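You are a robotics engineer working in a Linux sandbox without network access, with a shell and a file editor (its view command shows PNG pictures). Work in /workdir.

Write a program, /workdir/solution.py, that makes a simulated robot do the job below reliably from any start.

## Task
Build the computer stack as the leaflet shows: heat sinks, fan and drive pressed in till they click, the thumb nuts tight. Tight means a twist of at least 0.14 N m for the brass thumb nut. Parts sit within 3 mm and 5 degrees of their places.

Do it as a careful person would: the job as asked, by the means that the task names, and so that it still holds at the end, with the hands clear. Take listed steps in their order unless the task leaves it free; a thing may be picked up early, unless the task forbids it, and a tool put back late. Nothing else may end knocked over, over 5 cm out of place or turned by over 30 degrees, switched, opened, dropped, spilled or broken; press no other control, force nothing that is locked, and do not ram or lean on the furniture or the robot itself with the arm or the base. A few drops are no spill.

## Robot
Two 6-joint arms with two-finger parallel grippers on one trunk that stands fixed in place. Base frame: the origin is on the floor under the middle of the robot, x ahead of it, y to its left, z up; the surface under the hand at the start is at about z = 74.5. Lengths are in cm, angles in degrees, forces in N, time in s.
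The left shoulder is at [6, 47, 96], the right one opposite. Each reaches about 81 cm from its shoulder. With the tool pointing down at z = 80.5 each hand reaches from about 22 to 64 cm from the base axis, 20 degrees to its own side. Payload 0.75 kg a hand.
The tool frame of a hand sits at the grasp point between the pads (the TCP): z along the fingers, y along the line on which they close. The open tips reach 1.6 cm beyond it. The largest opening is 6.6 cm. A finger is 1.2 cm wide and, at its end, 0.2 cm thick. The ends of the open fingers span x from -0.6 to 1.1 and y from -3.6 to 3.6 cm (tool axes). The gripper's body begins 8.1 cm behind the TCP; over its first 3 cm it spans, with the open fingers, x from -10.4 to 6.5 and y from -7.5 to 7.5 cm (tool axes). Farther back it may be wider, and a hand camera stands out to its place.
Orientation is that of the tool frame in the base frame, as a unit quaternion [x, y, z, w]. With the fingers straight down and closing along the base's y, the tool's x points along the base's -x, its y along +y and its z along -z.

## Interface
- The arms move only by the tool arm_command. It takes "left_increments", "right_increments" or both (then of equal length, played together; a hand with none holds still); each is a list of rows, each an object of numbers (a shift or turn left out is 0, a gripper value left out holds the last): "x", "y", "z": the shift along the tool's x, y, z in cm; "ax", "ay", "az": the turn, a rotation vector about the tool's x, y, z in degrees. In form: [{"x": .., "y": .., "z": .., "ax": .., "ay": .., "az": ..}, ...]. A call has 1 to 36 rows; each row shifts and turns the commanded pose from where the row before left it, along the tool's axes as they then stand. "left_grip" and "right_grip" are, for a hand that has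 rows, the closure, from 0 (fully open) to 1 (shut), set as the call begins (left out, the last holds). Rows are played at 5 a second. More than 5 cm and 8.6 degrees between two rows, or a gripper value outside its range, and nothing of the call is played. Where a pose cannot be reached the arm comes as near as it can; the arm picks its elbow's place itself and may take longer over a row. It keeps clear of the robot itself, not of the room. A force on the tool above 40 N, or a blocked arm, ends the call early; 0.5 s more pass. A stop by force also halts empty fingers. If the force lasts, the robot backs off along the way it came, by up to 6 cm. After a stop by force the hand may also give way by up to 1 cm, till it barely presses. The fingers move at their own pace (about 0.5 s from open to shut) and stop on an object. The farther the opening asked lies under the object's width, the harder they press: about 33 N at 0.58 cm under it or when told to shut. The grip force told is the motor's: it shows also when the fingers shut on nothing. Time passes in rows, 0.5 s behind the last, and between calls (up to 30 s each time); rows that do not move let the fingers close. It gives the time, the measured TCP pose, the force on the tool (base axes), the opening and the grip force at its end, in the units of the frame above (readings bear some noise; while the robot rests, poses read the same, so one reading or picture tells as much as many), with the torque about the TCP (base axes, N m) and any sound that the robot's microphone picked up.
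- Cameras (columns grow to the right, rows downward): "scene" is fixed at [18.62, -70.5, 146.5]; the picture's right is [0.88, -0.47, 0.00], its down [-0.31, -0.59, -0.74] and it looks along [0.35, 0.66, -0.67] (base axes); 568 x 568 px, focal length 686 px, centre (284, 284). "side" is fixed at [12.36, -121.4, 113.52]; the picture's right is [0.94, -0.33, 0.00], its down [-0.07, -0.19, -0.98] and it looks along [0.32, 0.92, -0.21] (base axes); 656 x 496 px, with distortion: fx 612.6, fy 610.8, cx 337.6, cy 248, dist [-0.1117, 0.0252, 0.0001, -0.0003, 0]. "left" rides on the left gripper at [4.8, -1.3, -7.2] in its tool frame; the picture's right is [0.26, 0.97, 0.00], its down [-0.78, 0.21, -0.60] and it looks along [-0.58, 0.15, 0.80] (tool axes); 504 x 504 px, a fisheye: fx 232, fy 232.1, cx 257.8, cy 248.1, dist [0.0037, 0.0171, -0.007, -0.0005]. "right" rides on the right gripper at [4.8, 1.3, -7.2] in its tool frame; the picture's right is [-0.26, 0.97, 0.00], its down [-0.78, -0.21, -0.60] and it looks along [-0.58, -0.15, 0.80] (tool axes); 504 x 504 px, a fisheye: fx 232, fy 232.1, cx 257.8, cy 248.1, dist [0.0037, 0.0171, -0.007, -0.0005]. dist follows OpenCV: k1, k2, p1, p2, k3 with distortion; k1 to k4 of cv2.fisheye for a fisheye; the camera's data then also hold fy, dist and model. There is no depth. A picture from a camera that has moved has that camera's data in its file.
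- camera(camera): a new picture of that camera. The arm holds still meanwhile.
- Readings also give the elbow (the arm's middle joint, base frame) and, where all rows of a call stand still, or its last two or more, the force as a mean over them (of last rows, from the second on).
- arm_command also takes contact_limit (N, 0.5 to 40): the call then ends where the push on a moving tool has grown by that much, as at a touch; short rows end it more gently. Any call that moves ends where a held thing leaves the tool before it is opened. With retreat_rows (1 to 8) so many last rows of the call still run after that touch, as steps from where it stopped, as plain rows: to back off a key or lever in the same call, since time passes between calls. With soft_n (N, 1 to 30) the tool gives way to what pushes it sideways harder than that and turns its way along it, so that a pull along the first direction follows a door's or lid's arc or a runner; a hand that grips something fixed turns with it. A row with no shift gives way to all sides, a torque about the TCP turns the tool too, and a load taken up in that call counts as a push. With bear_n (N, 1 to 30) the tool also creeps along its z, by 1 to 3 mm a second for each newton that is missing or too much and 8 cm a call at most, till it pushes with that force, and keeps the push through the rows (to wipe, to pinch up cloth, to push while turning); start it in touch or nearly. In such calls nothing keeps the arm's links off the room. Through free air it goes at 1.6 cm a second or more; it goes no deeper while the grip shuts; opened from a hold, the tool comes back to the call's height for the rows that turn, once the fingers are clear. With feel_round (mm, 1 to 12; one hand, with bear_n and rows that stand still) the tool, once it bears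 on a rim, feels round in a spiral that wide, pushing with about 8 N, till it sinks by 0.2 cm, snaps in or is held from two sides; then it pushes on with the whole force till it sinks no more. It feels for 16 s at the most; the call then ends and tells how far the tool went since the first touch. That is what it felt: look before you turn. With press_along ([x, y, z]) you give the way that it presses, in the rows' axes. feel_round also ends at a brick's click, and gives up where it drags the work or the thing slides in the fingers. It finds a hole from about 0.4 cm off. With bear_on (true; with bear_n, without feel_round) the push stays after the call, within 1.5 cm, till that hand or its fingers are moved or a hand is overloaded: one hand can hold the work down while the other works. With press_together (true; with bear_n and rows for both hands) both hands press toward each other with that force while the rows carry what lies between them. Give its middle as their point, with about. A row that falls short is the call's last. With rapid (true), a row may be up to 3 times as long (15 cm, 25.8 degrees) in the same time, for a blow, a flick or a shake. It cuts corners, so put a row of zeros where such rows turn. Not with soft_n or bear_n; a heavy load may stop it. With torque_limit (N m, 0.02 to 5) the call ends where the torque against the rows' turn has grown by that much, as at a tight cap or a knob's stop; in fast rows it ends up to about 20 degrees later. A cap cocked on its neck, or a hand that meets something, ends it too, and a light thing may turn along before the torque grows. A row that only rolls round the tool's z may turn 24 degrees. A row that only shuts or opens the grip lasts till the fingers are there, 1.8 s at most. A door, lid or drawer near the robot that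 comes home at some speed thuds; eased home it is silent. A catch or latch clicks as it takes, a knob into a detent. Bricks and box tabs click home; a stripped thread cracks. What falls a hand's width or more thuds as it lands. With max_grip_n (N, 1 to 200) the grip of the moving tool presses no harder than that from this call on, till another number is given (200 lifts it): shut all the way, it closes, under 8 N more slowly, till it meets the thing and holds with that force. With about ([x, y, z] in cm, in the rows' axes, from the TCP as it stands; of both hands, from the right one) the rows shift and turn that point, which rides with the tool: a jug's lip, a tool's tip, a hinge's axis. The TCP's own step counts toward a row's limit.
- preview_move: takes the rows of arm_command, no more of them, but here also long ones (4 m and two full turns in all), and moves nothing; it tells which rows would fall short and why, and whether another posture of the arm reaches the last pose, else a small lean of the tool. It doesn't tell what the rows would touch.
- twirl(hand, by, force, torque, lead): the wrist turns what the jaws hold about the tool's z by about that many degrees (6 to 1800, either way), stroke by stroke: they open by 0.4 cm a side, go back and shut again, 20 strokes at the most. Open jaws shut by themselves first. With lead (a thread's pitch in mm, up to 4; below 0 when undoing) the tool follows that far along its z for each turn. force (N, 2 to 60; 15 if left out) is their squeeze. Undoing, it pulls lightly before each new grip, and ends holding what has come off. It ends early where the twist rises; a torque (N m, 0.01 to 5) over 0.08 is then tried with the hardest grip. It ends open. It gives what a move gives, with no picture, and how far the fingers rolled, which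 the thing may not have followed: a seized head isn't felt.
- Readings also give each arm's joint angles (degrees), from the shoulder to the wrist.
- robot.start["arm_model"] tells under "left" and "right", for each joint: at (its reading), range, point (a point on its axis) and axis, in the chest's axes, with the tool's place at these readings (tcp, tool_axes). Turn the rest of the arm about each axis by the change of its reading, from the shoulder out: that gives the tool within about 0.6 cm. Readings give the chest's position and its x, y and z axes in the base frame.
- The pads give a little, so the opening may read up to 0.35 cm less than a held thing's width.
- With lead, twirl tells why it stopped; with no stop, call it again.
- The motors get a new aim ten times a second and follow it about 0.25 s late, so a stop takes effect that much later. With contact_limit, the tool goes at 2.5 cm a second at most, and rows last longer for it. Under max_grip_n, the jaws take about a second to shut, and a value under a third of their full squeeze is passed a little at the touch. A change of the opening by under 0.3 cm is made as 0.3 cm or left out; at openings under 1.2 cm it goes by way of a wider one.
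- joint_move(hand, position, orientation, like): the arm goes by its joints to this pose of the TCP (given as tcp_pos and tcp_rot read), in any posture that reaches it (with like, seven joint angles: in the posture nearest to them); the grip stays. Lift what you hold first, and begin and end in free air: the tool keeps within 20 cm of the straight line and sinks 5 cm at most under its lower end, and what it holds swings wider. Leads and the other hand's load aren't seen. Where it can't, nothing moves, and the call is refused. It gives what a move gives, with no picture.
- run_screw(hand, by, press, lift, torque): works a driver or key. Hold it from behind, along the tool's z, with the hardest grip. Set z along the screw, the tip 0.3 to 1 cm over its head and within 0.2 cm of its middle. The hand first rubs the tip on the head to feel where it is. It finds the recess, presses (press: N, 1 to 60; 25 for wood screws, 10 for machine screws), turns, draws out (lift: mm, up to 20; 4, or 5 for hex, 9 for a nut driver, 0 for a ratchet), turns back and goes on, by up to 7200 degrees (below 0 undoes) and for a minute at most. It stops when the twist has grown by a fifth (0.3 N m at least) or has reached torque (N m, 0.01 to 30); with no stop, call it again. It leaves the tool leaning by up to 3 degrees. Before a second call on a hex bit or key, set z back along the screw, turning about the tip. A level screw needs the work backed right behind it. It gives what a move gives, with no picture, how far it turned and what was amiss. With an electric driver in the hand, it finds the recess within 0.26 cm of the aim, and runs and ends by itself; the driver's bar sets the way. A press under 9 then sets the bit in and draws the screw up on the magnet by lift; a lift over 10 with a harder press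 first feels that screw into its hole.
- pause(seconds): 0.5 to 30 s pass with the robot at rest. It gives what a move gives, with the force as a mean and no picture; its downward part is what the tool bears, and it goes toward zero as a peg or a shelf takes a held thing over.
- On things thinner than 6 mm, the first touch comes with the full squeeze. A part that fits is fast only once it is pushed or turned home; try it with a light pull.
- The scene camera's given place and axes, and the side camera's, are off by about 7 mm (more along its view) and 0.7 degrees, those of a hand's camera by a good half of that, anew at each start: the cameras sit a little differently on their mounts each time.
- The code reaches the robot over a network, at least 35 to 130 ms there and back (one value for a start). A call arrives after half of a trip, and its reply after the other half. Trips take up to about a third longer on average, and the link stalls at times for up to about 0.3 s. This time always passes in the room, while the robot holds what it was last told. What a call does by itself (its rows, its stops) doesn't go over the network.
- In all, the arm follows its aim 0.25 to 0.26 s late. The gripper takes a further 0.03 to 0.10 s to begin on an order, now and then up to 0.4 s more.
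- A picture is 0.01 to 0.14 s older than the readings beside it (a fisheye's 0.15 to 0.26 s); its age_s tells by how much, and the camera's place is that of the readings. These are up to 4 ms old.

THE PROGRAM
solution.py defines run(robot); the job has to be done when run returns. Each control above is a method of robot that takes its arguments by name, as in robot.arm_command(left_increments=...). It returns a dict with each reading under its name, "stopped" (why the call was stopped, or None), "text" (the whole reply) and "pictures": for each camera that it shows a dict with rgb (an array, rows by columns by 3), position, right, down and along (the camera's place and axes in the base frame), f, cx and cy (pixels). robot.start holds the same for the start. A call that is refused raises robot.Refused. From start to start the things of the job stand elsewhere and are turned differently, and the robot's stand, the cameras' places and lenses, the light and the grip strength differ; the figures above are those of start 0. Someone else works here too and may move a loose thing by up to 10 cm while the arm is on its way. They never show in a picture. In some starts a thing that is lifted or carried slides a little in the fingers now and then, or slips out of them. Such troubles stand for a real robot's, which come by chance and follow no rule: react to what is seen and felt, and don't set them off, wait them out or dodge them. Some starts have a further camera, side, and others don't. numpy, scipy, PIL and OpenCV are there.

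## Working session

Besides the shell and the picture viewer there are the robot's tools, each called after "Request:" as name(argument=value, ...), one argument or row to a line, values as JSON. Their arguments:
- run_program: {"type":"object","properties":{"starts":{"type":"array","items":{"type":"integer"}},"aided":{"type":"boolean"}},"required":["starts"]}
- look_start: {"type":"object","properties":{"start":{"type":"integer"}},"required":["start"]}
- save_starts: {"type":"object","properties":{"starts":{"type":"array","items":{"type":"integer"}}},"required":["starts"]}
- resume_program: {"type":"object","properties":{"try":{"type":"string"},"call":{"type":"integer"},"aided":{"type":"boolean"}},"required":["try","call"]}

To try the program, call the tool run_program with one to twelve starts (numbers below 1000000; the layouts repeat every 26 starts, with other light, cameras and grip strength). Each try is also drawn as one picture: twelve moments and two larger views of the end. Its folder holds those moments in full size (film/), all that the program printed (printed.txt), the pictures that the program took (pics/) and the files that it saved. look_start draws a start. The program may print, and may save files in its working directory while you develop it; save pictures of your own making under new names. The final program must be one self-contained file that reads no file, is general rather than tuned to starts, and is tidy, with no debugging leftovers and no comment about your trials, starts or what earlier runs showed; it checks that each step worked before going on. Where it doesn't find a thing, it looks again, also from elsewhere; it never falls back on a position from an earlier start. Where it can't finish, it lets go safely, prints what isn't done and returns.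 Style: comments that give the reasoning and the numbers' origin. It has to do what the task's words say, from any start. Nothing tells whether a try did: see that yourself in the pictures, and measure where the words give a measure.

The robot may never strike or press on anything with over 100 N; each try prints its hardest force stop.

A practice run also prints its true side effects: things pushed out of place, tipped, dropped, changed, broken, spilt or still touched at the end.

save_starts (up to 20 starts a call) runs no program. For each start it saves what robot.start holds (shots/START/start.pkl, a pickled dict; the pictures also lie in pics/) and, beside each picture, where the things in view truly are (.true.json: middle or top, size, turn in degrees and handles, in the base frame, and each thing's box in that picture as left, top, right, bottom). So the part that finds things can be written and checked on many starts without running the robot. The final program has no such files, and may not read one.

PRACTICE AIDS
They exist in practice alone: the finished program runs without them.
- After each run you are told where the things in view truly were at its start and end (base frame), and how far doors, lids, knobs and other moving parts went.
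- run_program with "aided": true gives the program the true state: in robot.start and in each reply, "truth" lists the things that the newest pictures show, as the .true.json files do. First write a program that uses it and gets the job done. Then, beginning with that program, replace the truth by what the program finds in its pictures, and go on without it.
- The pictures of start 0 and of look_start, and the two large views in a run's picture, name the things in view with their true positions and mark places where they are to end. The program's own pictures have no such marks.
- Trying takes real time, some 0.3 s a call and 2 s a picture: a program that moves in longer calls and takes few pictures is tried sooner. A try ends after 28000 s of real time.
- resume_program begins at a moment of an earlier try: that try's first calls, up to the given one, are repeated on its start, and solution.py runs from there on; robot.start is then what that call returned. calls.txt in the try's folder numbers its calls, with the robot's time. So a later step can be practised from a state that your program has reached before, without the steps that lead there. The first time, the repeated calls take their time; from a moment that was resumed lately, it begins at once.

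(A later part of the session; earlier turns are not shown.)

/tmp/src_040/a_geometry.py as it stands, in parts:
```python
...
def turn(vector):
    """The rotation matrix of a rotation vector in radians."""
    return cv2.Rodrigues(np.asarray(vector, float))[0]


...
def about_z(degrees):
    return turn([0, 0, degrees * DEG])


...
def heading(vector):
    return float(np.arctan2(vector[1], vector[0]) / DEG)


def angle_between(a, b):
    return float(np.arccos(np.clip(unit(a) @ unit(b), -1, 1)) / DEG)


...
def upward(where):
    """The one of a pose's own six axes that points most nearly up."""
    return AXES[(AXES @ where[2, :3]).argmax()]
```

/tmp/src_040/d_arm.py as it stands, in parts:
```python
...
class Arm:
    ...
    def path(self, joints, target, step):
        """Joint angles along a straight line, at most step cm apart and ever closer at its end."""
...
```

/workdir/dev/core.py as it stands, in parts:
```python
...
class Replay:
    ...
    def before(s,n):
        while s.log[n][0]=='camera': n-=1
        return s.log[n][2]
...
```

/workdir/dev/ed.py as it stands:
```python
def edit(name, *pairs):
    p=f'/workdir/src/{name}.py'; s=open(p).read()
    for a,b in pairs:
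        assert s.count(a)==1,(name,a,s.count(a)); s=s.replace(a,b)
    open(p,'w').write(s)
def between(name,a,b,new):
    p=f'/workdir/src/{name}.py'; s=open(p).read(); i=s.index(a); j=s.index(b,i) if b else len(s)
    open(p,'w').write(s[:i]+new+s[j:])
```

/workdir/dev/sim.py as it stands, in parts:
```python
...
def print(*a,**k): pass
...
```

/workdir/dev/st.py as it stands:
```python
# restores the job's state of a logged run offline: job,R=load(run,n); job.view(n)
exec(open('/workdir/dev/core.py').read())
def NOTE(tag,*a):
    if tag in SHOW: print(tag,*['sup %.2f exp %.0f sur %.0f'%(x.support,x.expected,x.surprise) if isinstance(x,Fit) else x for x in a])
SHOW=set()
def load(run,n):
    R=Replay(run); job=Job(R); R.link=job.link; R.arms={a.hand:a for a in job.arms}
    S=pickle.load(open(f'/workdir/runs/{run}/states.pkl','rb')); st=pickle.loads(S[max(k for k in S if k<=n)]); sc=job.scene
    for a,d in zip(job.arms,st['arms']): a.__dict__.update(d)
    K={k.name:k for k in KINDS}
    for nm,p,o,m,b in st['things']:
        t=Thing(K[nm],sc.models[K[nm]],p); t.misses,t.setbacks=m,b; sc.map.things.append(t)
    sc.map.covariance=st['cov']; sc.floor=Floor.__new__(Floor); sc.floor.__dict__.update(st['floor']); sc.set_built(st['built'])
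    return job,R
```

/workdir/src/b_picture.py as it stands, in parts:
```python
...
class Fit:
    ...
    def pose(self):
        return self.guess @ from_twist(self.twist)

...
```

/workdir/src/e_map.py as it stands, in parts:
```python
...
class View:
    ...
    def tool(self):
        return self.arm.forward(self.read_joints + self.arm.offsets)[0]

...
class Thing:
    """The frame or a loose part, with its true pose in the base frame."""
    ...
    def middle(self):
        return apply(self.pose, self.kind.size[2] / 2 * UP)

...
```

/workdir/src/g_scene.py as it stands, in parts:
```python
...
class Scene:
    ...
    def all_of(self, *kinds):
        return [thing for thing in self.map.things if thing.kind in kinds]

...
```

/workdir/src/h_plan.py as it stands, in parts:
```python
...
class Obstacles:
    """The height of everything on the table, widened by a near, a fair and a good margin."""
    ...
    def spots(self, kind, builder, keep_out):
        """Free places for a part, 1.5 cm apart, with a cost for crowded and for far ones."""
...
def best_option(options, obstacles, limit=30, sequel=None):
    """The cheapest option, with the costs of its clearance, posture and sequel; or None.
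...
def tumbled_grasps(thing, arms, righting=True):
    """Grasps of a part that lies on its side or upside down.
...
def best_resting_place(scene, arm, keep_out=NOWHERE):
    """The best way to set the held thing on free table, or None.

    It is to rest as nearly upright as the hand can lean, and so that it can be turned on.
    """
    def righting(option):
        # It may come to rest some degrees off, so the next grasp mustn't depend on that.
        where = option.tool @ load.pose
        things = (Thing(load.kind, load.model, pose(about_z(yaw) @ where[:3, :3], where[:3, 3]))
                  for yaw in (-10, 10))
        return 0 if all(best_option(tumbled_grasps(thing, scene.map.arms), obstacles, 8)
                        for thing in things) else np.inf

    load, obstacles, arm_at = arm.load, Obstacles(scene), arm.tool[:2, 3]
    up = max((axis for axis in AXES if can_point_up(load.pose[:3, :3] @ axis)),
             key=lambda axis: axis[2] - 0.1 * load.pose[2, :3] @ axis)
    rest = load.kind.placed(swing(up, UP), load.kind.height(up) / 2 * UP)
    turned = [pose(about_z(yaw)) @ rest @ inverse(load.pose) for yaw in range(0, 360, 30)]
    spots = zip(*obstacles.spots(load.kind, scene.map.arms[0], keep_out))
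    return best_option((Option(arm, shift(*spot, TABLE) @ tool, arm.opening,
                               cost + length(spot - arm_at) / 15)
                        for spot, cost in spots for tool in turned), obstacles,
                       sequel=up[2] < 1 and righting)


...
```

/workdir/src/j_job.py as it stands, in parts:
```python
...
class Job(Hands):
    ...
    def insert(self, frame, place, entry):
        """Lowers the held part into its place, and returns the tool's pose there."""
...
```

```bash
cd /workdir && cat > /tmp/t.py <<'E'
exec(open('/workdir/dev/st.py').read())
job,R=load('042_start140',330)
sc=job.scene; job.link.readings=R.before(334)
fan=sc.all_of(FAN)[0]
print(sc.all_of(FRAME)[0].pose)
for yaw in range(0,90,5):
    fan.pose=pose(about_z(yaw)@turn((np.pi,0,0)),(58,29.5,75.7))
    ob=Obstacles(sc,(fan,))
    b=best_option(tumbled_grasps(fan,sc.map.arms),ob,8)
    print(yaw,b and (b.arm.hand,round(b.cost,1),heading(b.tool[:3,0]),angle_between(b.tool[:3,2],-UP)))
E
python /tmp/t.py 2>&1 | head -60; grep -n "class Load" -A45 src/*.py | cut -d- -f3- | head -70; grep -n "class Thing" -A50 src/e_map.py | cut -d- -f2- | head -70
```

```text
[[-0.01  1.   -0.   47.23]
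 [-1.   -0.01 -0.   29.05]
 [-0.    0.    1.   74.53]
 [ 0.    0.    0.    1.  ]]
0 None
5 None
10 ('left', np.float64(12.1), -80.00000000000001, 37.000000000152085)
15 ('left', np.float64(12.2), -75.0, 37.00000000015207)
20 None
25 None
30 None
35 None
40 None
45 None
50 None
55 None
60 None
65 None
70 None
75 None
80 ('left', np.float64(17.2), 80.0, 37.000000000152085)
85 None
src/e_map.py:79:class Load:
    """A thing in the fingers, with its pose in the tool's axes."""

    def __init__(self, thing, where, width):
        self.kind, self.model, self.width = thing.kind, thing.model, width
        kind = self.kind
        # A round part's axes are chosen to suit the fingers, and either end of a tube is its top.
        renamed = np.eye(3)
        if not kind.period:
            renamed = about_z(heading(where[1] if abs(where[1, 2]) < 0.7 else thing.pose[2]))
        if kind in SPACERS and where[2, 2] > 0:
            renamed = renamed @ DOWN
        where = where @ kind.turned(renamed)
        self.origin = Thing(kind, self.model, thing.pose @ kind.turned(renamed))   # as it lay
        # The closing fingers square the part and bring it to their middle.
        face = np.abs(where[1, :3]).argmax()
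        across = where[:3, face] * np.sign(where[1, face])
        held = apply(where, (-0.95, -2.1, 1.0) if kind is MAIN else kind.size[2] / 2 * UP)
        square = pose(swing(across, (0, 1, 0)))
        self.pose = shift(held[0], 0, held[2]) @ square @ shift(*-held) @ where

    @property
    def lean(self):
        return angle_between(self.pose[:3, 2], -UP)

    @property
    def sits_well(self):
        """Whether it can be built in as it is held. A nut must lie on the wrist's axis."""
        if self.kind is NUT:
            return self.lean < 4 and abs(self.pose[0, 3]) < 0.25
        return self.lean < (35 if self.kind in BOARDS else 9 if self.kind in SPACERS else 13)

    def inspect(self, view):
        """Measures how the thing sits in the fingers. It may have slid or turned there."""
        guess, best = inverse(view.arm.mount) @ self.pose, None
        model = as_it_rests(self.kind, self.model, self.origin.pose)
        # Blur changes a thin tube's apparent width, and so its distance, by some 4 percent.
        ray = 0.04 * np.r_[inverse(guess)[:3, 3], 0, 0, 0] * (self.kind in SPACERS)
        for doubt in (spread([0.08, 0.05, 0.07], [1.0, 1.5, 1.0]),
                      spread([0.3, 0.06, 0.3], [2, 6, 2]), spread([0.6, 0.08, 0.6], [3, 14, 3])):
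            doubt = in_own_axes(doubt, self.pose)
            fit = Fit(view.picture, model, guess, doubt + np.outer(ray, ray)).search()
            # A pose mustn't win merely by putting more of its edges out beyond the fingers.
            if best is None or (fit.merit / max(fit.expected, best.expected, 1)
                                > best.merit / max(best.expected, 1) + 0.08):
                best, found = fit, squared_up(self.pose @ from_twist(doubt @ fit.prior @ fit.twist))
42:class Thing:
    """The frame or a loose part, with its true pose in the base frame."""

    def __init__(self, kind, model, where):
        self.kind, self.model, self.pose = kind, model, where
        self.radius = length(kind.size) / 2
        self.misses = self.setbacks = 0   # views that didn't show it; failed tries to take it
        self.tried = []                   # the tool's poses in those tries
        self.found_from = self.middle     # the camera's place when it was first seen

    @property
    def middle(self):
        return apply(self.pose, self.kind.size[2] / 2 * UP)

    @property
    def height(self):
        return self.kind.height(upward(self.pose))

    @property
    def upright(self):
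        return upward(self.pose)[2] > 0

    @property
    def lying(self):
        return upward(self.pose)[2] == 0

    @property
    def level(self):
        """How high over the table its underside is."""
        return self.middle[2] - self.height / 2 - TABLE

    @property
    def on_table(self):
        """Whether it rests on the table itself rather than on the peg plate or the rack."""
        return self.level < 0.3


class Load:
    """A thing in the fingers, with its pose in the tool's axes."""

    def __init__(self, thing, where, width):
        self.kind, self.model, self.width = thing.kind, thing.model, width
        kind = self.kind
        # A round part's axes are chosen to suit the fingers, and either end of a tube is its top.
        renamed = np.eye(3)
        if not kind.period:
            renamed = about_z(heading(where[1] if abs(where[1, 2]) < 0.7 else thing.pose[2]))
        if kind in SPACERS and where[2, 2] > 0:
            renamed = renamed @ DOWN
        where = where @ kind.turned(renamed)
        self.origin = Thing(kind, self.model, thing.pose @ kind.turned(renamed))   # as it lay
```

```bash
cd /workdir && cat > /tmp/e.py <<'E'
import sys; sys.path.insert(0,'/workdir/dev')
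from ed import *
edit('h_plan',("""        things = (Thing(load.kind, load.model, pose(about_z(yaw) @ where[:3, :3], where[:3, 3]))
                  for yaw in (-10, 10))""","""        things = (Thing(load.kind, load.model, pose(about_z(yaw) @ where[:3, :3], where[:3, 3]))
                  for yaw in (0, -10, 10))"""),
("""    spots = zip(*obstacles.spots(load.kind, scene.map.arms[0], keep_out))
""","""    spots, costs = obstacles.spots(load.kind, scene.map.arms[0], keep_out)
    if up[2] < 1 and up @ upward(load.origin.pose) > 0:
        # It stays on the same side, so it was taken only to get it away from where it lay.
        costs = costs + np.maximum(8 - np.linalg.norm(spots - load.origin.middle[:2], axis=1), 0)
"""),
("for spot, cost in spots for tool in turned)","for spot, cost in zip(spots, costs) for tool in turned)"),
("""                        for spot, cost in zip(spots, costs) for tool in turned), obstacles,
                       sequel=up[2] < 1 and righting)""","""                        for spot, cost in zip(spots, costs) for tool in turned),
                       obstacles, sequel=up[2] < 1 and righting)"""))
E
python /tmp/e.py; grep -n "def upward" -A6 src/*.py | cut -c1-140; for r in "139 236 250" "142 274 288"; do set -- $r; awk -v a=$2 -v b=$3 '$1>=a && $1<=b' runs/042_start$1/notes.txt | grep -v " track " | cut -c1-330; echo; done
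```

```text
src/a_geometry.py:106:def upward(where):
src/a_geometry.py-107-    """The one of a pose's own six axes that points most nearly up."""
src/a_geometry.py-108-    return AXES[(AXES @ where[2, :3]).argmax()]
236 t449 move left [0.07 0.04 0.21] 0.00 [4.7, -1.5, 0.7] 6.58
237 t452 move right [-0.09  0.15 -0.29] 0.00 [-4.2, -5.0, 2.2] 6.60
238 t452 grasp right long spacer [ 29.27 -18.03  76.  ] 6.00 0.07
239 t453 move right [-0.07  0.17  0.01] 0.00 [0.1, 3.1, -1.7] 2.60
240 t454 move right [ 0.05 -0.12 -0.21] 0.00 [1.9, 1.6, 3.7] 2.60
241 t456 move right [-0.02 -0.21 -0.13] 0.00 [-2.2, -4.0, 3.6] 2.60
242 t457 call arm_command stopped in row 1 (right hand): the force on the tool passed its limit at 40 N (the readings are from after the stop); the commanded pose is now the measured one stops so far: 1, the hardest at 40 N | stopped in row 1 (right hand): the force on the tool passed its limit at 40 N (the readings are from aft
242 t457 closed 1.43 1.40 [-0.13  0.11 -0.12][-0.1 -0.2  0.2] True
243 t459 move right [-0.11 -0.03 -0.13] 0.00 [-0.3, -0.1, -7.2] 1.36
244 t459 load long spacer sup 0.71 exp 39 sur 3 [-0.12 -0.03 -0.03][-0.4  0.  -0. ] [ 0.22 -0.    3.51]
245 t461 move right [-0.2  -0.13 -0.36] 0.00 [-3.8, -9.4, 0.4] 1.36
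246 t461 load long spacer sup 0.70 exp 39 sur 1 [ 0.01 -0.    0.01][-0.1 -0.2  0. ] [ 0.22 -0.    3.52]
246 t461 new long spacer sup 0.03 exp 62 sur 3 0.50 8.46 [30.36 -5.43 74.37]
246 t461 rest right long spacer [29.5 -3.5 74.5] 0.00
247 t463 move right [-0.19 -0.14 -0.24] 0.00 [-4.3, -7.7, 0.0] 1.36
248 t465 move right [-0.13 -0.1  -0.2 ] 0.00 [-0.6, -4.2, 2.4] 1.36
249 t466 move right [-0.02  0.04 -0.05] 0.00 [0.4, 0.8, 2.4] 1.34
250 t467 move right [0.03 0.   0.1 ] 0.00 [-3.4, -6.6, -0.1] 1.34

274 t530 move left [ 0.06 -0.14 -0.1 ] 0.00 [-0.3, -0.9, -5.9] 2.46
275 t532 move left [-0.03 -0.14  0.02] 0.00 [-8.5, 12.4, 0.3] 6.60
276 t532 grasp left long spacer [38.66  3.76 76.  ] 0.00 0.01
277 t534 move left [ 0.06 -0.07  0.02] 0.00 [-8.9, 12.4, 1.0] 2.60
278 t535 move left [ 0.04 -0.06  0.03] 0.00 [2.8, -2.6, 3.4] 2.60
279 t536 move left [-0.01  0.02  0.03] 0.00 [1.1, -2.0, 3.9] 2.60
280 t537 call arm_command stopped in row 1 (left hand): the force on the tool passed its limit at 40 N (the readings are from after the stop); the commanded pose is now the measured one stops so far: 1, the hardest at 40 N | stopped in row 1 (left hand): the force on the tool passed its limit at 40 N (the readings are from after
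280 t537 closed 1.27 1.40 [-0.12 -0.22 -0.24][ 0.1 -0.3 -0. ] True
281 t539 move left [-0.04  0.24 -0.72] 0.00 [-0.3, 0.3, -5.6] 1.27
282 t539 load long spacer sup 0.67 exp 43 sur 3 [-0.34  0.03  0.17][-0.3  4.6  0. ] [0.44 0.05 3.92]
282 t539 seat long spacer 1.65
283 t541 move left [ 0.07  0.34 -0.67] 0.00 [11.9, -13.1, -2.4] 1.27
284 t541 load long spacer sup 0.67 exp 43 sur 2 [0.   0.01 0.02][ 0.2  0.1 -0. ] [0.44 0.05 3.94]
285 t543 move left [ 0.05  0.19 -0.23] 0.00 [9.9, -7.7, -0.4] 1.27
286 t544 move left [ 0.11  0.06 -0.09] 0.00 [5.1, -4.6, 1.1] 1.27
287 t545 move left [ 0.09  0.08 -0.09] 0.00 [-3.5, 3.7, -2.8] 1.27
288 t546 move left [-0.03  0.05 -0.07] 0.00 [-4.7, 2.6, -2.5] 1.27
```

```bash
cd /workdir && grep -c "passed its limit" runs/0[234]*/notes.txt | grep -v ":0" | head -30; cat > /tmp/t.py <<'E'
exec(open('/workdir/dev/st.py').read())
for run,n in (('042_start139',242),('042_start142',280)):
    L=pickle.load(open(f'/workdir/runs/{run}/log.pkl','rb'))
    for k in (n-1,n,n+1):
        name,a,r=L[k]
        print(k,name,{x:(y if not x.endswith('increments') else len(y)) for x,y in a.items()})
        h='right' if 'right_increments' in a else 'left'
        print('  ',{x:r[x] for x in r if x.startswith(h) and 'elbow' not in x and 'rot' not in x}, r['time'], r.get('heard'))
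    print(L[n][2]['stopped'])
E
python /tmp/t.py 2>&1 | cut -c1-420 | head -40
```

```text
runs/021_start30/notes.txt:1
runs/021_start41/notes.txt:1
runs/021_start42/notes.txt:2
runs/021_start49/notes.txt:1
runs/023_start45/notes.txt:2
runs/036_start94/notes.txt:3
runs/038_start111/notes.txt:1
runs/042_start139/notes.txt:1
runs/042_start142/notes.txt:1
241 arm_command {'right_increments': 5}
   {'right_tcp_pos': [29.66, -17.36, 77.94], 'right_force': [-2.2, -4.0, 3.6], 'right_wrist_torque': [-0.17, 0.17, -0.07], 'right_grip_width': 2.6, 'right_grasp_force': 0.0, 'right_joint angles': [52.1, 25.0, 0.0, 114.4, -2.0, 39.7, 18.9], "right joints allow a turn about the tool's z of": [150.0, -190.0]} 456.1 None
242 arm_command {'right_increments': 1, 'right_grip': 1.0}
   {'right_tcp_pos': [29.71, -17.2, 78.06], 'right_force': [0.7, 0.4, -1.4], 'right_mean force': [-3.71, -4.87, 6.98], 'right_wrist_torque': [0.07, 0.0, -0.07], 'right_grip_width': 1.43, 'right_grasp_force': 4.1, 'right_joint angles': [52.2, 24.9, 0.0, 114.2, -2.0, 39.7, 19.2], "right joints allow a turn about the tool's z of": [150.0, -190.0]} 456.9 None
243 arm_command {'right_increments': 5}
   {'right_tcp_pos': [29.59, -17.2, 80.44], 'right_force': [-0.3, -0.1, -7.2], 'right_wrist_torque': [0.16, -0.19, 0.06], 'right_grip_width': 1.36, 'right_grasp_force': 0.3, 'right_joint angles': [52.2, 21.4, 0.0, 113.9, -1.5, 43.5, 18.1], "right joints allow a turn about the tool's z of": [150.0, -190.0]} 458.6 None
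stopped in row 1 (right hand): the force on the tool passed its limit at 40 N (the readings are from after the stop); the commanded pose is now the measured one
279 arm_command {'left_increments': 5}
   {'left_tcp_pos': [38.54, 3.05, 78.01], 'left_force': [1.1, -2.0, 3.9], 'left_wrist_torque': [0.15, 0.19, 0.04], 'left_grip_width': 2.6, 'left_grasp_force': 0.0, 'left_joint angles': [53.3, 51.5, 0.0, 62.2, 0.5, 66.2, -10.9], "left joints allow a turn about the tool's z of": [160.0, -180.0]} 536.5 None
280 arm_command {'left_increments': 1, 'left_grip': 1.0}
   {'left_tcp_pos': [38.41, 2.84, 78.25], 'left_force': [-3.8, 4.6, 0.5], 'left_mean force': [0.31, -1.37, 6.57], 'left_wrist_torque': [-0.1, -0.04, 0.02], 'left_grip_width': 1.27, 'left_grasp_force': 31.4, 'left_joint angles': [53.5, 51.2, 0.0, 62.2, 0.7, 66.2, -10.8], "left joints allow a turn about the tool's z of": [160.0, -180.0]} 537.3 None
281 arm_command {'left_increments': 4}
   {'left_tcp_pos': [38.51, 3.27, 79.76], 'left_force': [-0.3, 0.3, -5.6], 'left_wrist_torque': [-0.28, -0.09, 0.04], 'left_grip_width': 1.27, 'left_grasp_force': 31.0, 'left_joint angles': [53.3, 50.0, 0.0, 61.5, 0.3, 69.2, -10.8], "left joints allow a turn about the tool's z of": [160.0, -180.0]} 538.7 None
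stopped in row 1 (left hand): the force on the tool passed its limit at 40 N (the readings are from after the stop); the commanded pose is now the measured one
```

```bash
cd /workdir && for r in 036_start94 038_start111 023_start45; do grep -B2 -A2 "passed its limit" runs/$r/notes.txt | cut -c1-150; echo; done | head -50
```

```text
221 t418 move left [0.12 0.03 0.36] 36 [3.3, -1.9, 33.7] 3.96
221 t418 gap press [ 0.12  0.03 -0.04] 36 [3.3, -1.9, 33.7]
222 t419 call arm_command stopped in row 3 (left hand): the force on the tool passed its limit at 45 N (the readings are from after the stop); the com
222 t419 move left [0.1  0.03 0.42] 41 [4.4, -3.9, 5.5] 3.96
222 t419 gap press [0.1  0.03 0.02] 41 [4.4, -3.9, 5.5]
--
274 t487 move left [ 0.13 -0.07  0.34] 36 [-6.0, 5.4, 32.4] 3.98
274 t487 gap press [ 0.13 -0.07 -0.06] 36 [-6.0, 5.4, 32.4]
275 t488 call arm_command stopped in row 3 (left hand): the force on the tool passed its limit at 46 N (the readings are from after the stop); the com
275 t488 move left [ 0.13 -0.08  0.39] 41 [4.3, -4.0, 3.4] 3.98
275 t488 gap press [ 0.13 -0.08 -0.01] 41 [4.3, -4.0, 3.4]
--
346 t585 move left [0.11 0.08 0.36] 36 [-3.2, 4.4, 32.8] 3.96
346 t585 gap press [ 0.11  0.08 -0.04] 36 [-3.2, 4.4, 32.8]
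347 t587 call arm_command stopped in row 3 (left hand): the force on the tool passed its limit at 41 N (the readings are from after the stop); the com
347 t587 move left [0.09 0.09 0.41] 41 [4.0, -4.1, 4.9] 3.96
347 t587 gap press [0.09 0.09 0.01] 41 [4.0, -4.1, 4.9]

184 t335 move left [ 0.02 -0.1  -0.04] 0.00 [0.4, -1.1, 3.9] 2.55
185 t336 move left [0.03 0.01 0.03] 0.00 [1.7, -1.6, 3.1] 2.55
186 t337 call arm_command stopped in row 1 (left hand): the force on the tool passed its limit at 40 N (the readings are from after the stop); the com
186 t337 closed 2.25 1.40 [ 0.01  0.17 -0.  ][ 0.1 -0.  -0.2] True
187 t338 call arm_command None stops so far: 1, the hardest at 40 N

659 t1099 move left [0.74 2.   0.24] 0.00 [-11.2, 19.7, 22.8] 2.86
660 t1101 move left [0.83 1.9  0.27] 0.00 [-15.6, 22.0, 25.7] 2.89
661 t1102 call arm_command stopped in row 1 (left hand): the force on the tool passed its limit at 45 N (the readings are from after the stop); the co
662 t1104 call arm_command None stops so far: 1, the hardest at 45 N
663 t1106 call arm_command None stops so far: 1, the hardest at 45 N
--
763 t1220 call arm_command None stops so far: 1, the hardest at 45 N
763 t1220 move left [0.36 1.79 0.2 ] 0.00 [-16.5, 15.3, 25.8] 2.78
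764 t1222 call arm_command stopped in row 5 (left hand): the force on the tool passed its limit at 41 N (the readings are from after the stop); the co
764 t1222 move left [0.23 1.78 0.23] 0.00 [-3.2, 2.0, 3.3] 2.86
765 t1223 call arm_command None stops so far: 2, the hardest at 45 N
```

```bash
cd /workdir && grep -E " (grasp|rest|trouble|DROP|TRUTH|step|closed) " runs/042_start143/notes.txt | grep -B3 -A1 -E "missed" | cut -c1-150 | head -50; echo; grep -E " (grasp|rest|trouble|DROP|TRUTH|step|closed) " runs/042_start139/notes.txt | tail -32 | cut -c1-150
```

```text
419 t748 trouble the add-on board slipped out of the fingers
423 t758 grasp left add-on board [47.76 32.23 76.47] 8.54 10.57
428 t765 closed 6.60 5.90 [0. 0. 0.][0. 0. 0.] False
431 t768 trouble the fingers missed the add-on board
433 t776 grasp left add-on board [47.81 32.21 76.46] 8.16 10.56
439 t785 closed 6.60 5.90 [0. 0. 0.][0. 0. 0.] False
442 t788 trouble the fingers missed the add-on board
468 t844 grasp left add-on board [47.89 32.17 76.48] 15.62 10.59
474 t852 closed 6.60 5.90 [0. 0. 0.][0. 0. 0.] False
477 t855 trouble the fingers missed the add-on board
479 t863 grasp left add-on board [48.16 32.06 76.46] 16.76 10.57
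485 t872 closed 6.60 5.90 [0. 0. 0.][0. 0. 0.] False
488 t875 trouble the fingers missed the add-on board
490 t878 grasp left add-on board [48.23 32.05 76.46] 18.06 15.83
--
662 t1204 trouble the drive slipped out of the fingers
675 t1248 grasp left drive [43.33  9.4  81.44] 35.91 15.00
679 t1256 closed 0.00 4.20 [ 0.08 -0.05 -0.04][0.1 0.1 0.2] True
682 t1259 trouble the fingers missed the drive
684 t1262 grasp left drive [42.01  9.72 81.43] 42.82 5.00
688 t1268 closed 0.00 1.20 [-0.05  0.04  0.18][ 0.  -0.1  0. ] True
691 t1271 trouble the fingers missed the drive
717 t1328 grasp left drive [36.75 14.86 75.09] 38.01 5.00

1025 t1837 rest left thumb nut [43.   5.5 74.5] 0.09
1033 t1848 grasp left thumb nut [42.97  5.5  75.1 ] 0.00 0.00
1037 t1855 closed 1.80 1.90 [-0.    0.02  0.03][ 0.  -0.1 -0. ] True
1040 t1860 DROP thumb nut frame [44.47 18.   83.22]
1044 t1864 TRUTH [([42.8, 20.8, 75.4], 90)]
1047 t1867 trouble the thumb nut slipped out of the fingers
1060 t1912 grasp left thumb nut [44.59 17.65 81.71] 0.25 16.60
1064 t1920 closed 1.87 1.90 [0.   0.   0.01][ 0.  -0.  -0.1] True
1068 t1925 rest left thumb nut [38.5 22.  74.5] 0.13
1077 t1939 grasp left thumb nut [38.44 21.85 75.1 ] 0.00 0.00
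1081 t1946 closed 1.77 1.90 [-0.03 -0.11  0.01][ 0.3 -0.2  0. ] True
1192 t2122 step 18
1192 t2122 trouble the thumb nut can't be reached
1192 t2122 trouble the thumb nut can't be reached
1192 t2122 trouble the thumb nut can't be reached
1219 t2193 grasp left thumb nut [42.63 20.64 75.39] 40.77 5.00
1223 t2201 closed 1.75 1.90 [0.09 0.   0.02][ 0.   0.2 -0.4] True
1227 t2208 rest left thumb nut [39.02 20.8  75.45] 0.12
1237 t2233 grasp left thumb nut [38.3  20.55 75.45] 12.74 53.00
1241 t2241 closed 1.77 1.90 [-0.04 -0.12  0.01][ 0.3 -0.1 -0. ] True
1246 t2257 rest left thumb nut [35.5 17.5 74.5] 0.17
1255 t2271 grasp left thumb nut [35.52 17.26 75.1 ] 0.00 0.00
1259 t2278 closed 1.80 1.90 [-0.04 -0.01  0.05][-0.2 -0.1 -0.1] True
1262 t2283 DROP thumb nut frame [48.55 22.31 83.22]
1266 t2287 TRUTH [([48.2, 22.6, 81.8], 0)]
1269 t2290 trouble the thumb nut slipped out of the fingers
1282 t2331 grasp left thumb nut [48.37 22.35 81.75] 5.60 8.77
1286 t2338 closed 1.80 1.90 [-0.    0.01  0.02][0. 0. 0.] True
1290 t2343 rest left thumb nut [40.  25.  74.5] 0.12
1299 t2357 grasp left thumb nut [39.93 24.84 75.1 ] 0.00 0.00
1303 t2364 closed 1.77 1.90 [-0.01  0.05  0.07][0.1 0.  0. ] True
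1415 t2549 step 19
```

```bash
cd /workdir && grep -E " (grasp|rest|trouble|DROP|TRUTH|step|closed|seat|check|new|gap) " runs/042_start139/notes.txt | awk '$1>740 && $1<1100' | grep -v "gap roll\|check nut\|gap thumb" | cut -c1-150 | head -60
```

```text
743 t1378 closed 1.79 1.90 [ 0.05 -0.14  0.02][ 0.4  0.2 -0. ] True
745 t1380 seat thumb nut 0.14
761 t1407 check thumb nut sup 0.71 exp 40 sur 2 [ 0.03 -0.1   0.19][0.3 0.2 0. ]
813 t1509 gap wrench [0.15 0.08 0.26] [46.93 24.84 83.4 ] 1.77
822 t1518 gap wrench [0.21 0.12 0.13 0.19] [47.05 24.65 83.36] 1.79
832 t1529 gap wrench [0.23 0.18 0.14 0.23] [47.11 24.92 83.38] 1.77
838 t1534 check thumb nut sup 0.79 exp 40 sur 3 [-0.1   0.07 -0.22][0.  0.4 0. ]
838 t1534 step 16
840 t1540 grasp left thumb nut [37.91 14.3  75.08] 0.00 0.02
844 t1547 closed 1.80 1.90 [0.01 0.02 0.02][-0.1  0.1  0.5] True
847 t1552 DROP thumb nut frame [50.45 11.84 83.22]
851 t1556 TRUTH []
854 t1559 trouble the thumb nut slipped out of the fingers
856 t1564 new thumb nut sup 0.73 exp 40 sur 0 0.87 36.93 [53.7   7.78 74.34]
859 t1573 grasp right thumb nut [ 34.38 -23.42  75.09] 6.00 0.02
863 t1579 closed 1.80 1.90 [ 0.02 -0.04  0.05][-0.1  0.  -0.4] True
867 t1584 rest right thumb nut [29.5 -3.5 74.5] 0.03
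876 t1602 grasp left thumb nut [29.57 -3.55 75.1 ] 0.00 0.00
880 t1608 closed 1.80 1.90 [-0.05 -0.01 -0.  ][-0.1 -0.1 -0. ] True
884 t1611 rest left thumb nut [29.5 -3.5 74.5] 0.04
892 t1622 grasp left thumb nut [29.46 -3.68 75.1 ] 0.00 0.00
896 t1628 closed 1.80 1.90 [-0.18  0.02  0.01][-0.  -0.5  0. ] True
898 t1630 seat thumb nut 0.83
912 t1662 check thumb nut sup 0.59 exp 40 sur 2 [ 0.   -0.16  0.1 ][0.3 0.1 0. ]
968 t1770 gap wrench [0.1  0.19 0.14 0.07] [44.71 13.53 83.49] 1.79
980 t1783 gap wrench [0.14 0.2  0.19 0.13] [44.44 13.65 83.37] 1.79
990 t1794 gap wrench [0.11 0.2  0.2  0.18] [44.25 13.8  83.56] 1.79
999 t1803 gap wrench [0.15 0.17 0.18 0.14] [43.87 13.96 83.51] 1.80
1008 t1813 gap wrench [0.15 0.2  0.18 0.2 ] [43.52 14.31 83.4 ] 1.80
1014 t1819 check thumb nut sup 0.77 exp 30 sur 2 [-0.09  0.   -0.2 ][ 0.  -0.3 -0. ]
1014 t1819 step 17
1016 t1824 grasp left thumb nut [53.7   7.84 75.09] 7.06 10.00
1021 t1832 closed 1.77 1.90 [-0.01  0.09  0.07][-0.2 -0.1 -0. ] True
1025 t1837 rest left thumb nut [43.   5.5 74.5] 0.09
1033 t1848 grasp left thumb nut [42.97  5.5  75.1 ] 0.00 0.00
1037 t1855 closed 1.80 1.90 [-0.    0.02  0.03][ 0.  -0.1 -0. ] True
1040 t1860 DROP thumb nut frame [44.47 18.   83.22]
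1044 t1864 TRUTH [([42.8, 20.8, 75.4], 90)]
1047 t1867 trouble the thumb nut slipped out of the fingers
1051 t1880 new thumb nut sup 0.58 exp 42 sur 2 0.71 39.71 [42.04 20.74 75.51]
1060 t1912 grasp left thumb nut [44.59 17.65 81.71] 0.25 16.60
1064 t1920 closed 1.87 1.90 [0.   0.   0.01][ 0.  -0.  -0.1] True
1068 t1925 new thumb nut sup 0.23 exp 40 sur 0 0.61 37.05 [42.63 20.68 74.46]
1068 t1925 rest left thumb nut [38.5 22.  74.5] 0.13
1077 t1939 grasp left thumb nut [38.44 21.85 75.1 ] 0.00 0.00
1081 t1946 closed 1.77 1.90 [-0.03 -0.11  0.01][ 0.3 -0.2  0. ] True
1083 t1948 seat thumb nut 0.27
1099 t1975 check thumb nut sup 0.65 exp 40 sur 1 [ 0.09 -0.12  0.09][ 0.3 -0.2  0. ]
```

```bash
cd /workdir && cat src/g_scene.py
```

```text
# ---------------------------------------------------------------------------
# The scene: the table's top and the things on it
# ---------------------------------------------------------------------------

CELL = 0.25
GRID = np.dstack([*np.meshgrid(np.arange(16, 92, CELL), np.arange(-56, 72, CELL))])
NOWHERE = np.zeros(GRID.shape[:2], bool)
NUDGE = spread([0.6, 0.6, 0.02], [0.1, 0.1, 5])


def cells(points):
    return (np.asarray(points)[..., :2] - GRID[0, 0]) / CELL


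def at_cells(layer, points):
    index = np.clip(np.rint(cells(points)), 0, np.array(layer.shape[1::-1]) - 1).astype(int)
    return layer[index[..., 1], index[..., 0]]


def raise_heights(heights, model, where):
    """Enters a model's solids into a layer of heights above the table."""
    for corners in model.corners():
        corners = apply(where, corners)
        first = np.maximum(np.floor(cells(corners).min(0)), 0).astype(int)
        last = np.ceil(cells(corners).max(0)).astype(int) + 1
        window = heights[first[1]:max(last[1], 0), first[0]:max(last[0], 0)]
        if window.size:
            inside = fill_hull(np.zeros(window.shape, np.uint8), cells(corners) - first)
            np.maximum(window, inside * (corners[:, 2].max() - TABLE), out=window)
    return heights


def footprint(thing):
    return raise_heights(np.zeros(NOWHERE.shape, np.float32), thing.model, thing.pose) > 0


class Floor:
    """Where the table is bare, how far this work place reaches and what else stands on it."""

    def __init__(self, views, things):
        bare, white, yellow = np.zeros((3, *GRID.shape[:2]), bool)
        for overhead in map(Overhead, views):
            bare |= self.on_grid(overhead, overhead.bare)
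            white |= self.on_grid(overhead, overhead.grey & (overhead.value > 1.2))
            yellow |= self.on_grid(overhead, overhead.classes["warm"])
        leaflet = self._leaflet(bare, white)
        # Yellow tape bounds the work place. It ends 2.5 cm short of the table's edge.
        pieces = ndimage.label(opened(bare & ~yellow & (leaflet == 0), 1.6 / CELL))[0]
        before_robot = pieces[np.abs(GRID - (38, 5)).max(-1) < 12]
        own = np.isin(pieces, before_robot[before_robot > 0])
        own = fill_hull(np.zeros(own.shape, np.uint8), cells(GRID[own])) > 0
        self.top = fill_hull(np.zeros(own.shape, np.uint8), cells(GRID[pieces > 0])) > 0
        self.top &= ~grown(~self.top, 0.5 / CELL)
        self.station = grown(own, 3.5 / CELL) & (leaflet < 1)
        for thing in things:
            if thing.on_table:
                bare |= grown(footprint(thing), 1.0 / CELL)
        # Whatever else covers the table is the rack or the peg plate, 1.5 cm high at most.
        covered = opened(~np.where(own, bare, closed(bare | yellow, 0.75 / CELL)), 0.3 / CELL)
        # The robot keeps its hands off its stand, up to x = 18.5 and 9.8 cm over the table.
        stand = 9.8 * (GRID[..., 0] < 18.5)
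        self.own, self.heights = own, np.max([1.5 * covered, leaflet, stand], 0).astype(np.float32)

    def clear(self, area):
        """Frees an area that has turned out to hold nothing but things of the map."""
        self.heights[area & (self.heights == 1.5)] = 0

    def block(self, place):
        """Enters something unknown that has been felt at a place."""
        near = np.linalg.norm(GRID - place[:2], axis=-1) < 1.5
        self.heights[near] = np.maximum(self.heights[near], 1.6)

    def shows(self, place, eye):
        """Whether a place of this work place is in sight. The leaflet's drawings pass for parts."""
        ray = np.linspace(place, eye, 40)
        behind = at_cells(self.heights, ray) > np.maximum(ray[:, 2] - TABLE, 2)
        return at_cells(self.station, place) and not behind.any()

    def patches(self):
        """The middles of covered areas that have the size of a small part."""
        labels, count = ndimage.label((self.heights > 0) & self.station)
        areas = [GRID[labels == label] for label in range(1, count + 1)]
        return [np.r_[area.mean(0), TABLE] for area in areas if 1 < len(area) * CELL ** 2 < 30]

    @staticmethod
    def on_grid(overhead, layer):
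        source = overhead.pixels(np.dstack([GRID, np.full(GRID.shape[:2], TABLE)]))
        return cv2.remap(layer.astype(np.uint8), source.astype(np.float32), None,
                         cv2.INTER_NEAREST) > 0

    @staticmethod
    def _leaflet(bare, white):
        """The heights of the leaflet: 42 cm wide and 28 high, rising at up to 70 degrees.

        Its foot is the line with bare table before it and white paper behind it.
        """
        offsets = np.dstack([*np.meshgrid(*[np.arange(-92, 93) * CELL] * 2)])
        best = (-np.inf,)
        for yaw in np.arange(-40, 41, 2.5):
            depth, across = (offsets @ about_z(yaw)[:2, :2]).transpose(2, 0, 1)
            before, behind = ((np.abs(across) < 21) & (np.abs(depth - middle) < 0.75)
                              for middle in (-0.75, 0.75))
            score = sum(cv2.filter2D(layer.astype(np.float32), -1, kernel.astype(np.float32),
                                     borderType=cv2.BORDER_CONSTANT)
                        for layer, kernel in ((bare, before - 1.0 * behind), (white, behind)))
            score[GRID[..., 0] < 45] = 0
            best = max(best, (score.max(), yaw, score.argmax()))
        _, yaw, cell = best
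        depth, across = ((GRID - GRID.reshape(-1, 2)[cell]) @ about_z(yaw)[:2, :2]).T
        return (np.clip(2.7 * (depth + 0.3), 0, 28) * (np.abs(across) < 23)).T


class Scene:
    """Keeps the map up to date from the views."""

    def __init__(self, arms):
        self.map, self.floor = Map(arms), None
        self.models = {kind: kind.model for kind in KINDS}
        self.frame_was = None       # its middle, as it was last known
        self.upset = set(SPACERS)   # the kinds of which one may have fallen over
        self.set_built(0)

    def set_built(self, count):
        """Takes the parts of so many steps into the frame's model."""
        self.built, self.models[FRAME] = count, frame_model()
        self.loose = {kind: kind.count for kind in KINDS}
        for kind, place, _ in STEPS[:count]:
            self.models[FRAME].include(kind.model, *place)
            self.loose[kind] -= 1
        for frame in self.all_of(FRAME):
            frame.model = self.models[FRAME]

    def all_of(self, *kinds):
        return [thing for thing in self.map.things if thing.kind in kinds]

    def lacks(self, kind):
        """Whether a loose thing of this kind isn't on the map."""
        return sum(not thing.misses for thing in self.all_of(kind)) < self.loose[kind]

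    def frame_is_lost(self):
        return self.frame_was is not None and self.lacks(FRAME)

    def covers(self, view, place, radius, but=None):
        """The things that may hide some of a ball from the camera."""
        eye = view.camera[:3, 3]
        found = [(view.load.model, view.tool @ view.load.pose)] if view.load else []
        for thing in self.map.things:
            share = np.clip((thing.middle - eye) @ unit(place - eye), 0, length(place - eye))
            gap = length(eye + share * unit(place - eye) - thing.middle)
            if thing is not but and gap < radius + thing.radius:
                found.append((thing.model, thing.pose))
        return found

    def track(self, view, thing):
        """Finds a known thing again. Returns None if too little of it can show in the view."""
        covers = self.covers(view, thing.middle, thing.radius, thing)
        # The boards have 0.45 mm of play on the posts, which passes for a tilt of the frame.
        play = spread(0, [0.3, 0.3, 0]) * (thing.kind is FRAME and self.built > 0)
        fit = self.map.fit(view, thing, covers, play)
        sighting = fit.sighting()[0]
        if sighting.weights.sum() < min(0.5 * sighting.whole, 70):
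            return None
        fit.search()
        # Brass may glare, and the white panel hardly stands out from the frame's white plate.
        least = 0.35 if thing.kind in (NUT, FRAME) else 0.42
        found = fit.support > least and fit.surprise < 16
        if not found or fit.support < 0.6:
            # It may have been nudged, which mustn't be taken for an error of the arm.
            wider = self.map.fit(view, thing, covers, play + NUDGE).search()
            if wider.support > (fit.support + 0.1 if found else 0.55) and (
                    wider.surprise < (40 if thing.kind is FRAME else 16)):
                self.map.loosen(thing, NUDGE)
                fit, found = wider, True
                NOTE("nudged", thing.kind.name, fit, fit.twist)  #DEV
        NOTE("track", thing.kind.name, fit, found)  #DEV
        if found:
            self.map.accept(view, thing, fit)
        if thing.kind in self.upset & set(TUMBLED) and length(fit.pose[:3, 3]) < 18:
            found |= self._turn_over(view, thing, covers)
        thing.misses = 0 if found else thing.misses + 1
        return bool(found)

    def _turn_over(self, view, thing, covers):
        """Returns whether a fallen part turns out to rest on another side than it seemed."""
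        where = other_side_up(view, thing, covers)
        if where is not None:
            NOTE("flipped", thing.kind.name, upward(thing.pose), upward(where))  #DEV
            doubt = spread([0.3, 0.3, self.map.height_doubt(thing)], [0.2, 0.2, 5])
            self.map.remove(thing)
            thing.pose = where
            self.map.add(thing, doubt)
        return where is not None

    def update(self, view, search=False, reach=40):
        """Tracks the things in view, the large first, as they correct the camera's pose best.

        If one is missing, or on request, the view is searched for things not on the map.
        """
        eye = view.camera[:3, 3]
        for frame in self.all_of(FRAME):
            self.frame_was = frame.middle
        for thing in sorted(self.map.things, key=lambda thing: -thing.radius):
            if length(thing.middle - eye) < reach and self.track(view, thing) is False:
                search = True
        if search:
            self.discover(view)

    def confirm(self, view, thing):
        """Whether a close view shows the thing about where the map has it."""
        thing.misses += 1
        self.update(view, reach=max(24, length(thing.middle - view.camera[:3, 3]) + 1))
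        return not thing.misses and thing in self.map.things

    def _forget(self, overhead):
        """A missed thing stays an obstacle until its place is seen bare or it is found anew."""
        for thing in [thing for thing in self.map.things if thing.misses]:
            shape = overhead.silhouette(thing.model, thing.pose)
            if not self.lacks(thing.kind) or (
                    np.count_nonzero(overhead.bare & shape) > 0.75 * np.count_nonzero(shape)):
                self.map.remove(thing)

    def discover(self, view):
        """Adds the things to the map that the view shows and the map lacks."""
        overhead = Overhead(view, self.floor)
        held = np.zeros_like(overhead.free)
        if view.load:
            held = overhead.silhouette(view.load.model, view.tool @ view.load.pose)
        hidden = held.copy()
        for thing in self.map.things:
            if not thing.misses:
                hidden |= overhead.silhouette(thing.model, thing.pose)
        for kind in KINDS:
            if not self.loose[kind] or (kind.count == 1 and not self.lacks(kind)):
                continue
            upset = kind in self.upset
            # A board that has fallen may lie on top of known things.
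            veils = [hidden, held] if upset and kind in BOARDS else [hidden]
            for blob in [blob for veil in veils
                         for blob in overhead.blobs(kind, grown(veil, 0.2 * overhead.scale), upset)]:
                place = overhead.places(blob.hull.mean(0), 1.0)
                if not self.floor.shows(place, overhead.eye):
                    continue
                visible = overhead.free & ~hidden
                fit = recognise(kind, self.models[kind], blob, visible, upset)
                if fit is None:
                    continue
                where = overhead.camera @ fit.pose
                overlap = blob.overlap(kind.model, where, visible)
                NOTE("new", kind.name, fit, overlap, blob.hue, where[:3, 3])  #DEV
                # Shadows that pass for parts reach about 0.55 in support and 0.65 in overlap.
                least = 0.5 if kind.colour == "dark" or not upset else 0.4
                if fit.support < (max(least, 1.35 - overlap) if kind in SMALL_PARTS else 0.55):
                    continue
                hidden |= overhead.silhouette(fit.model, where)
                if fit.expected > 0.7 * fit.sighting()[0].whole:
                    self._enter(view, overhead, kind, fit)
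                    if kind.count == 1:
                        break
        self._forget(overhead)
        self.floor.clear(Floor.on_grid(overhead, overhead.bare))

    def _enter(self, view, overhead, kind, fit):
        """Puts a newly found thing on the map, resting as it must."""
        where, eye = view.camera @ fit.pose, view.camera[:3, 3]
        shape = overhead.silhouette(kind.model, overhead.camera @ fit.pose)
        foot = overhead.pixels((overhead.camera @ fit.pose)[:3, 3])
        ring = cv2.circle(np.zeros(shape.shape, np.uint8), np.rint(foot).astype(int).tolist(),
                          round((length(kind.size[:2]) / 2 + 0.8) * overhead.scale), 1, -1) > 0
        ring &= overhead.free & ~grown(shape, 0.5 * overhead.scale)
        share = np.count_nonzero(overhead.bare & ring) / max(ring.sum(), 1)
        NOTE("ring", kind.name, share)  #DEV
        thing, up = Thing(kind, self.models[kind], where), upward(where)
        thing.found_from = eye
        if kind is MAIN or angle_between((overhead.camera @ fit.guess)[:3, :3] @ up, UP) > 5:
            # It may lean on anything.
            doubt = spread([3, 3, 1], 15)
        else:
            # The height that it rests on, and how sure that is. With little bare table round its
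            # foot, a part may stand on the peg plate (0.6 cm high) or just beside it.
            level, unsure = (RACK, 0.8) if kind in BOARDS else (0, 0.02) if (
                kind is FRAME or share > 0.7) else (0.6, 0.2) if share < 0.05 else (0.3, 0.3)
            ray, drop = thing.middle - eye, TABLE + level + thing.height / 2 - eye[2]
            thing.pose = kind.placed(swing(where[:3, :3] @ up, UP) @ where[:3, :3],
                                     eye + ray * drop / ray[2])
            tilt = 3.0 if kind in BOARDS else 0.2
            doubt = spread([3, 3, unsure], [tilt, tilt, 15])
        for lost in [lost for lost in self.map.things if lost.misses]:
            if (lost.kind is kind or lost.kind in SMALL_PARTS) and (
                    length(lost.middle - thing.middle) < 1.5):
                self.map.remove(lost)
        self.map.add(thing, doubt)
        again = self.map.fit(view, thing)
        again.twist = to_twist(inverse(again.guess) @ fit.pose)
        self.map.accept(view, thing, again.refine())
        if thing.on_table:
            self.floor.clear(grown(footprint(thing), 1.0 / CELL))

    def _perches(self, kind, masks, around):
        """Places on top of other things, 1.2 cm apart, where the views show a kind's colour."""
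        heights = np.minimum(self.floor.heights, RACK)
        for thing in self.map.things:
            raise_heights(heights, thing.model, thing.pose)
        # Nothing stays on a post or on a rim, but a part may hang over an edge.
        levels = cv2.morphologyEx(heights, cv2.MORPH_OPEN, disc(0.75 / CELL))
        levels = np.where(levels > 0, levels, cv2.dilate(heights.clip(0, RACK), disc(2.0 / CELL)))
        points = np.dstack([GRID, TABLE + levels + 0.3 + kind.size.min() / 2])
        share = np.mean([cv2.remap(
            cv2.GaussianBlur(np.float32(mask), (0, 0), 0.25 * kind.size[0] * overhead.scale),
            np.float32(overhead.pixels(points)), None, cv2.INTER_LINEAR)
            for overhead, mask in masks.items()], 0)
        share *= (levels > 0) & self.floor.own & (np.linalg.norm(GRID - around[:2], axis=-1) < 13)
        while share.max() > 0.45:
            place = points.reshape(-1, 3)[share.argmax()]
            share[np.linalg.norm(GRID - place[:2], axis=-1) < 1.2] = 0
            yield place

    def rummage(self, kind, views, around):
        """Seeks a part that has fallen onto other things, in several views at once.

        Such a background offers edges for any model, so the colour must be right as well.
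        """
        overheads = [Overhead(view, self.floor) for view in views]
        masks = {overhead: overhead.mask(kind, ~overhead.free, True) for overhead in overheads}
        best, record = None, 0
        for place in self._perches(kind, masks, around):
            covers = [(thing.model, thing.pose) for thing in self.map.things
                      if length(thing.middle - place) < thing.radius + 5 and not thing.misses]
            for guesses in any_rests(kind, place):
                model = as_it_rests(kind, kind.model, guesses[0])
                fit = best_fit(overheads[0], model, guesses, spread([0.35, 0.35, 0.2], 5))
                where, support = fit_to_all(views, model, views[0].camera @ fit.pose, covers)
                thing = Thing(kind, kind.model, where)
                colour = np.concatenate([mask[overhead.silhouette(model, where) & overhead.free]
                                         for overhead, mask in masks.items()] + [[0]]).mean()
                NOTE("perch", kind.name, support, colour, thing.middle, upward(where))  #DEV
                if support > 0.5 and colour > 0.6 and support + colour > record + 0.04 and not any(
                        other.holds(apply(inverse(at), thing.middle)) for other, at in covers):
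                    best, record = thing, support + colour
            if record > 1.45:
                break
        if best:
            NOTE("perched", kind.name, record, best.middle, upward(best.pose))  #DEV
            self.map.add(best, spread(0.12, 3))
            self._forget(overheads[0])

    def take_in(self, views):
        """Maps the table and everything on it from a round of views."""
        self.floor = Floor(views, [])
        for view in views:
            self.update(view, search=True)
            view.picture.gradients.clear()
        # The things have shown how the arms err, so the floor now comes out truer.
        self.floor = Floor(views, self.map.things)
        for thing in list(self.map.things):
            if not self.floor.shows(thing.middle, thing.found_from):
                self.map.remove(thing)
```

```bash
cd /workdir && grep -E " (grasp|trouble|new|ring|closed) " runs/041_start121/notes.txt | grep -B1 -A1 -E "49\.[0-9]+ +2[45]\." | cut -c1-150 | head -30; grep -n "def holds" -A10 src/*.py | cut -d- -f3-
```

```text
303 t596 new long spacer sup 0.15 exp 60 sur 1 0.62 52.48 [48.17 23.24 75.18]
305 t599 grasp left long spacer [49.5  25.15 75.51] 36.78 5.00
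310 t606 closed 2.60 1.40 [0. 0. 0.][0. 0. 0.] False
313 t610 trouble the fingers missed the long spacer
315 t618 grasp left long spacer [49.51 25.17 75.55] 36.78 5.00
320 t625 closed 2.62 1.40 [0. 0. 0.][0. 0. 0.] False
323 t629 trouble the fingers missed the long spacer
325 t632 grasp left long spacer [49.51 25.19 75.53] 37.38 15.00
330 t638 closed 2.62 1.40 [0. 0. 0.][0. 0. 0.] False
src/b_picture.py:219:    def holds(self, point):
        """Whether a point lies within one of the solids."""
        return self.hides(point[None], point + 0.01)[0]

    def all_edges(self, eye):
        rods = self.rods
        toward = np.c_[eye[:2] - rods[:, :2], np.zeros(len(rods))]
        sine = np.minimum(rods[:, 3:4] / (np.linalg.norm(toward, axis=1)[:, None] + 1e-9), 1)
        outward = unit(toward) * sine + (np.cross(UP, unit(toward)) * rods[:, 4:5]
                                         * np.sqrt(1 - sine ** 2))
        outline = np.c_[rods[:, :3] + outward * rods[:, 3:4], np.tile(UP, (len(rods), 1)),
```

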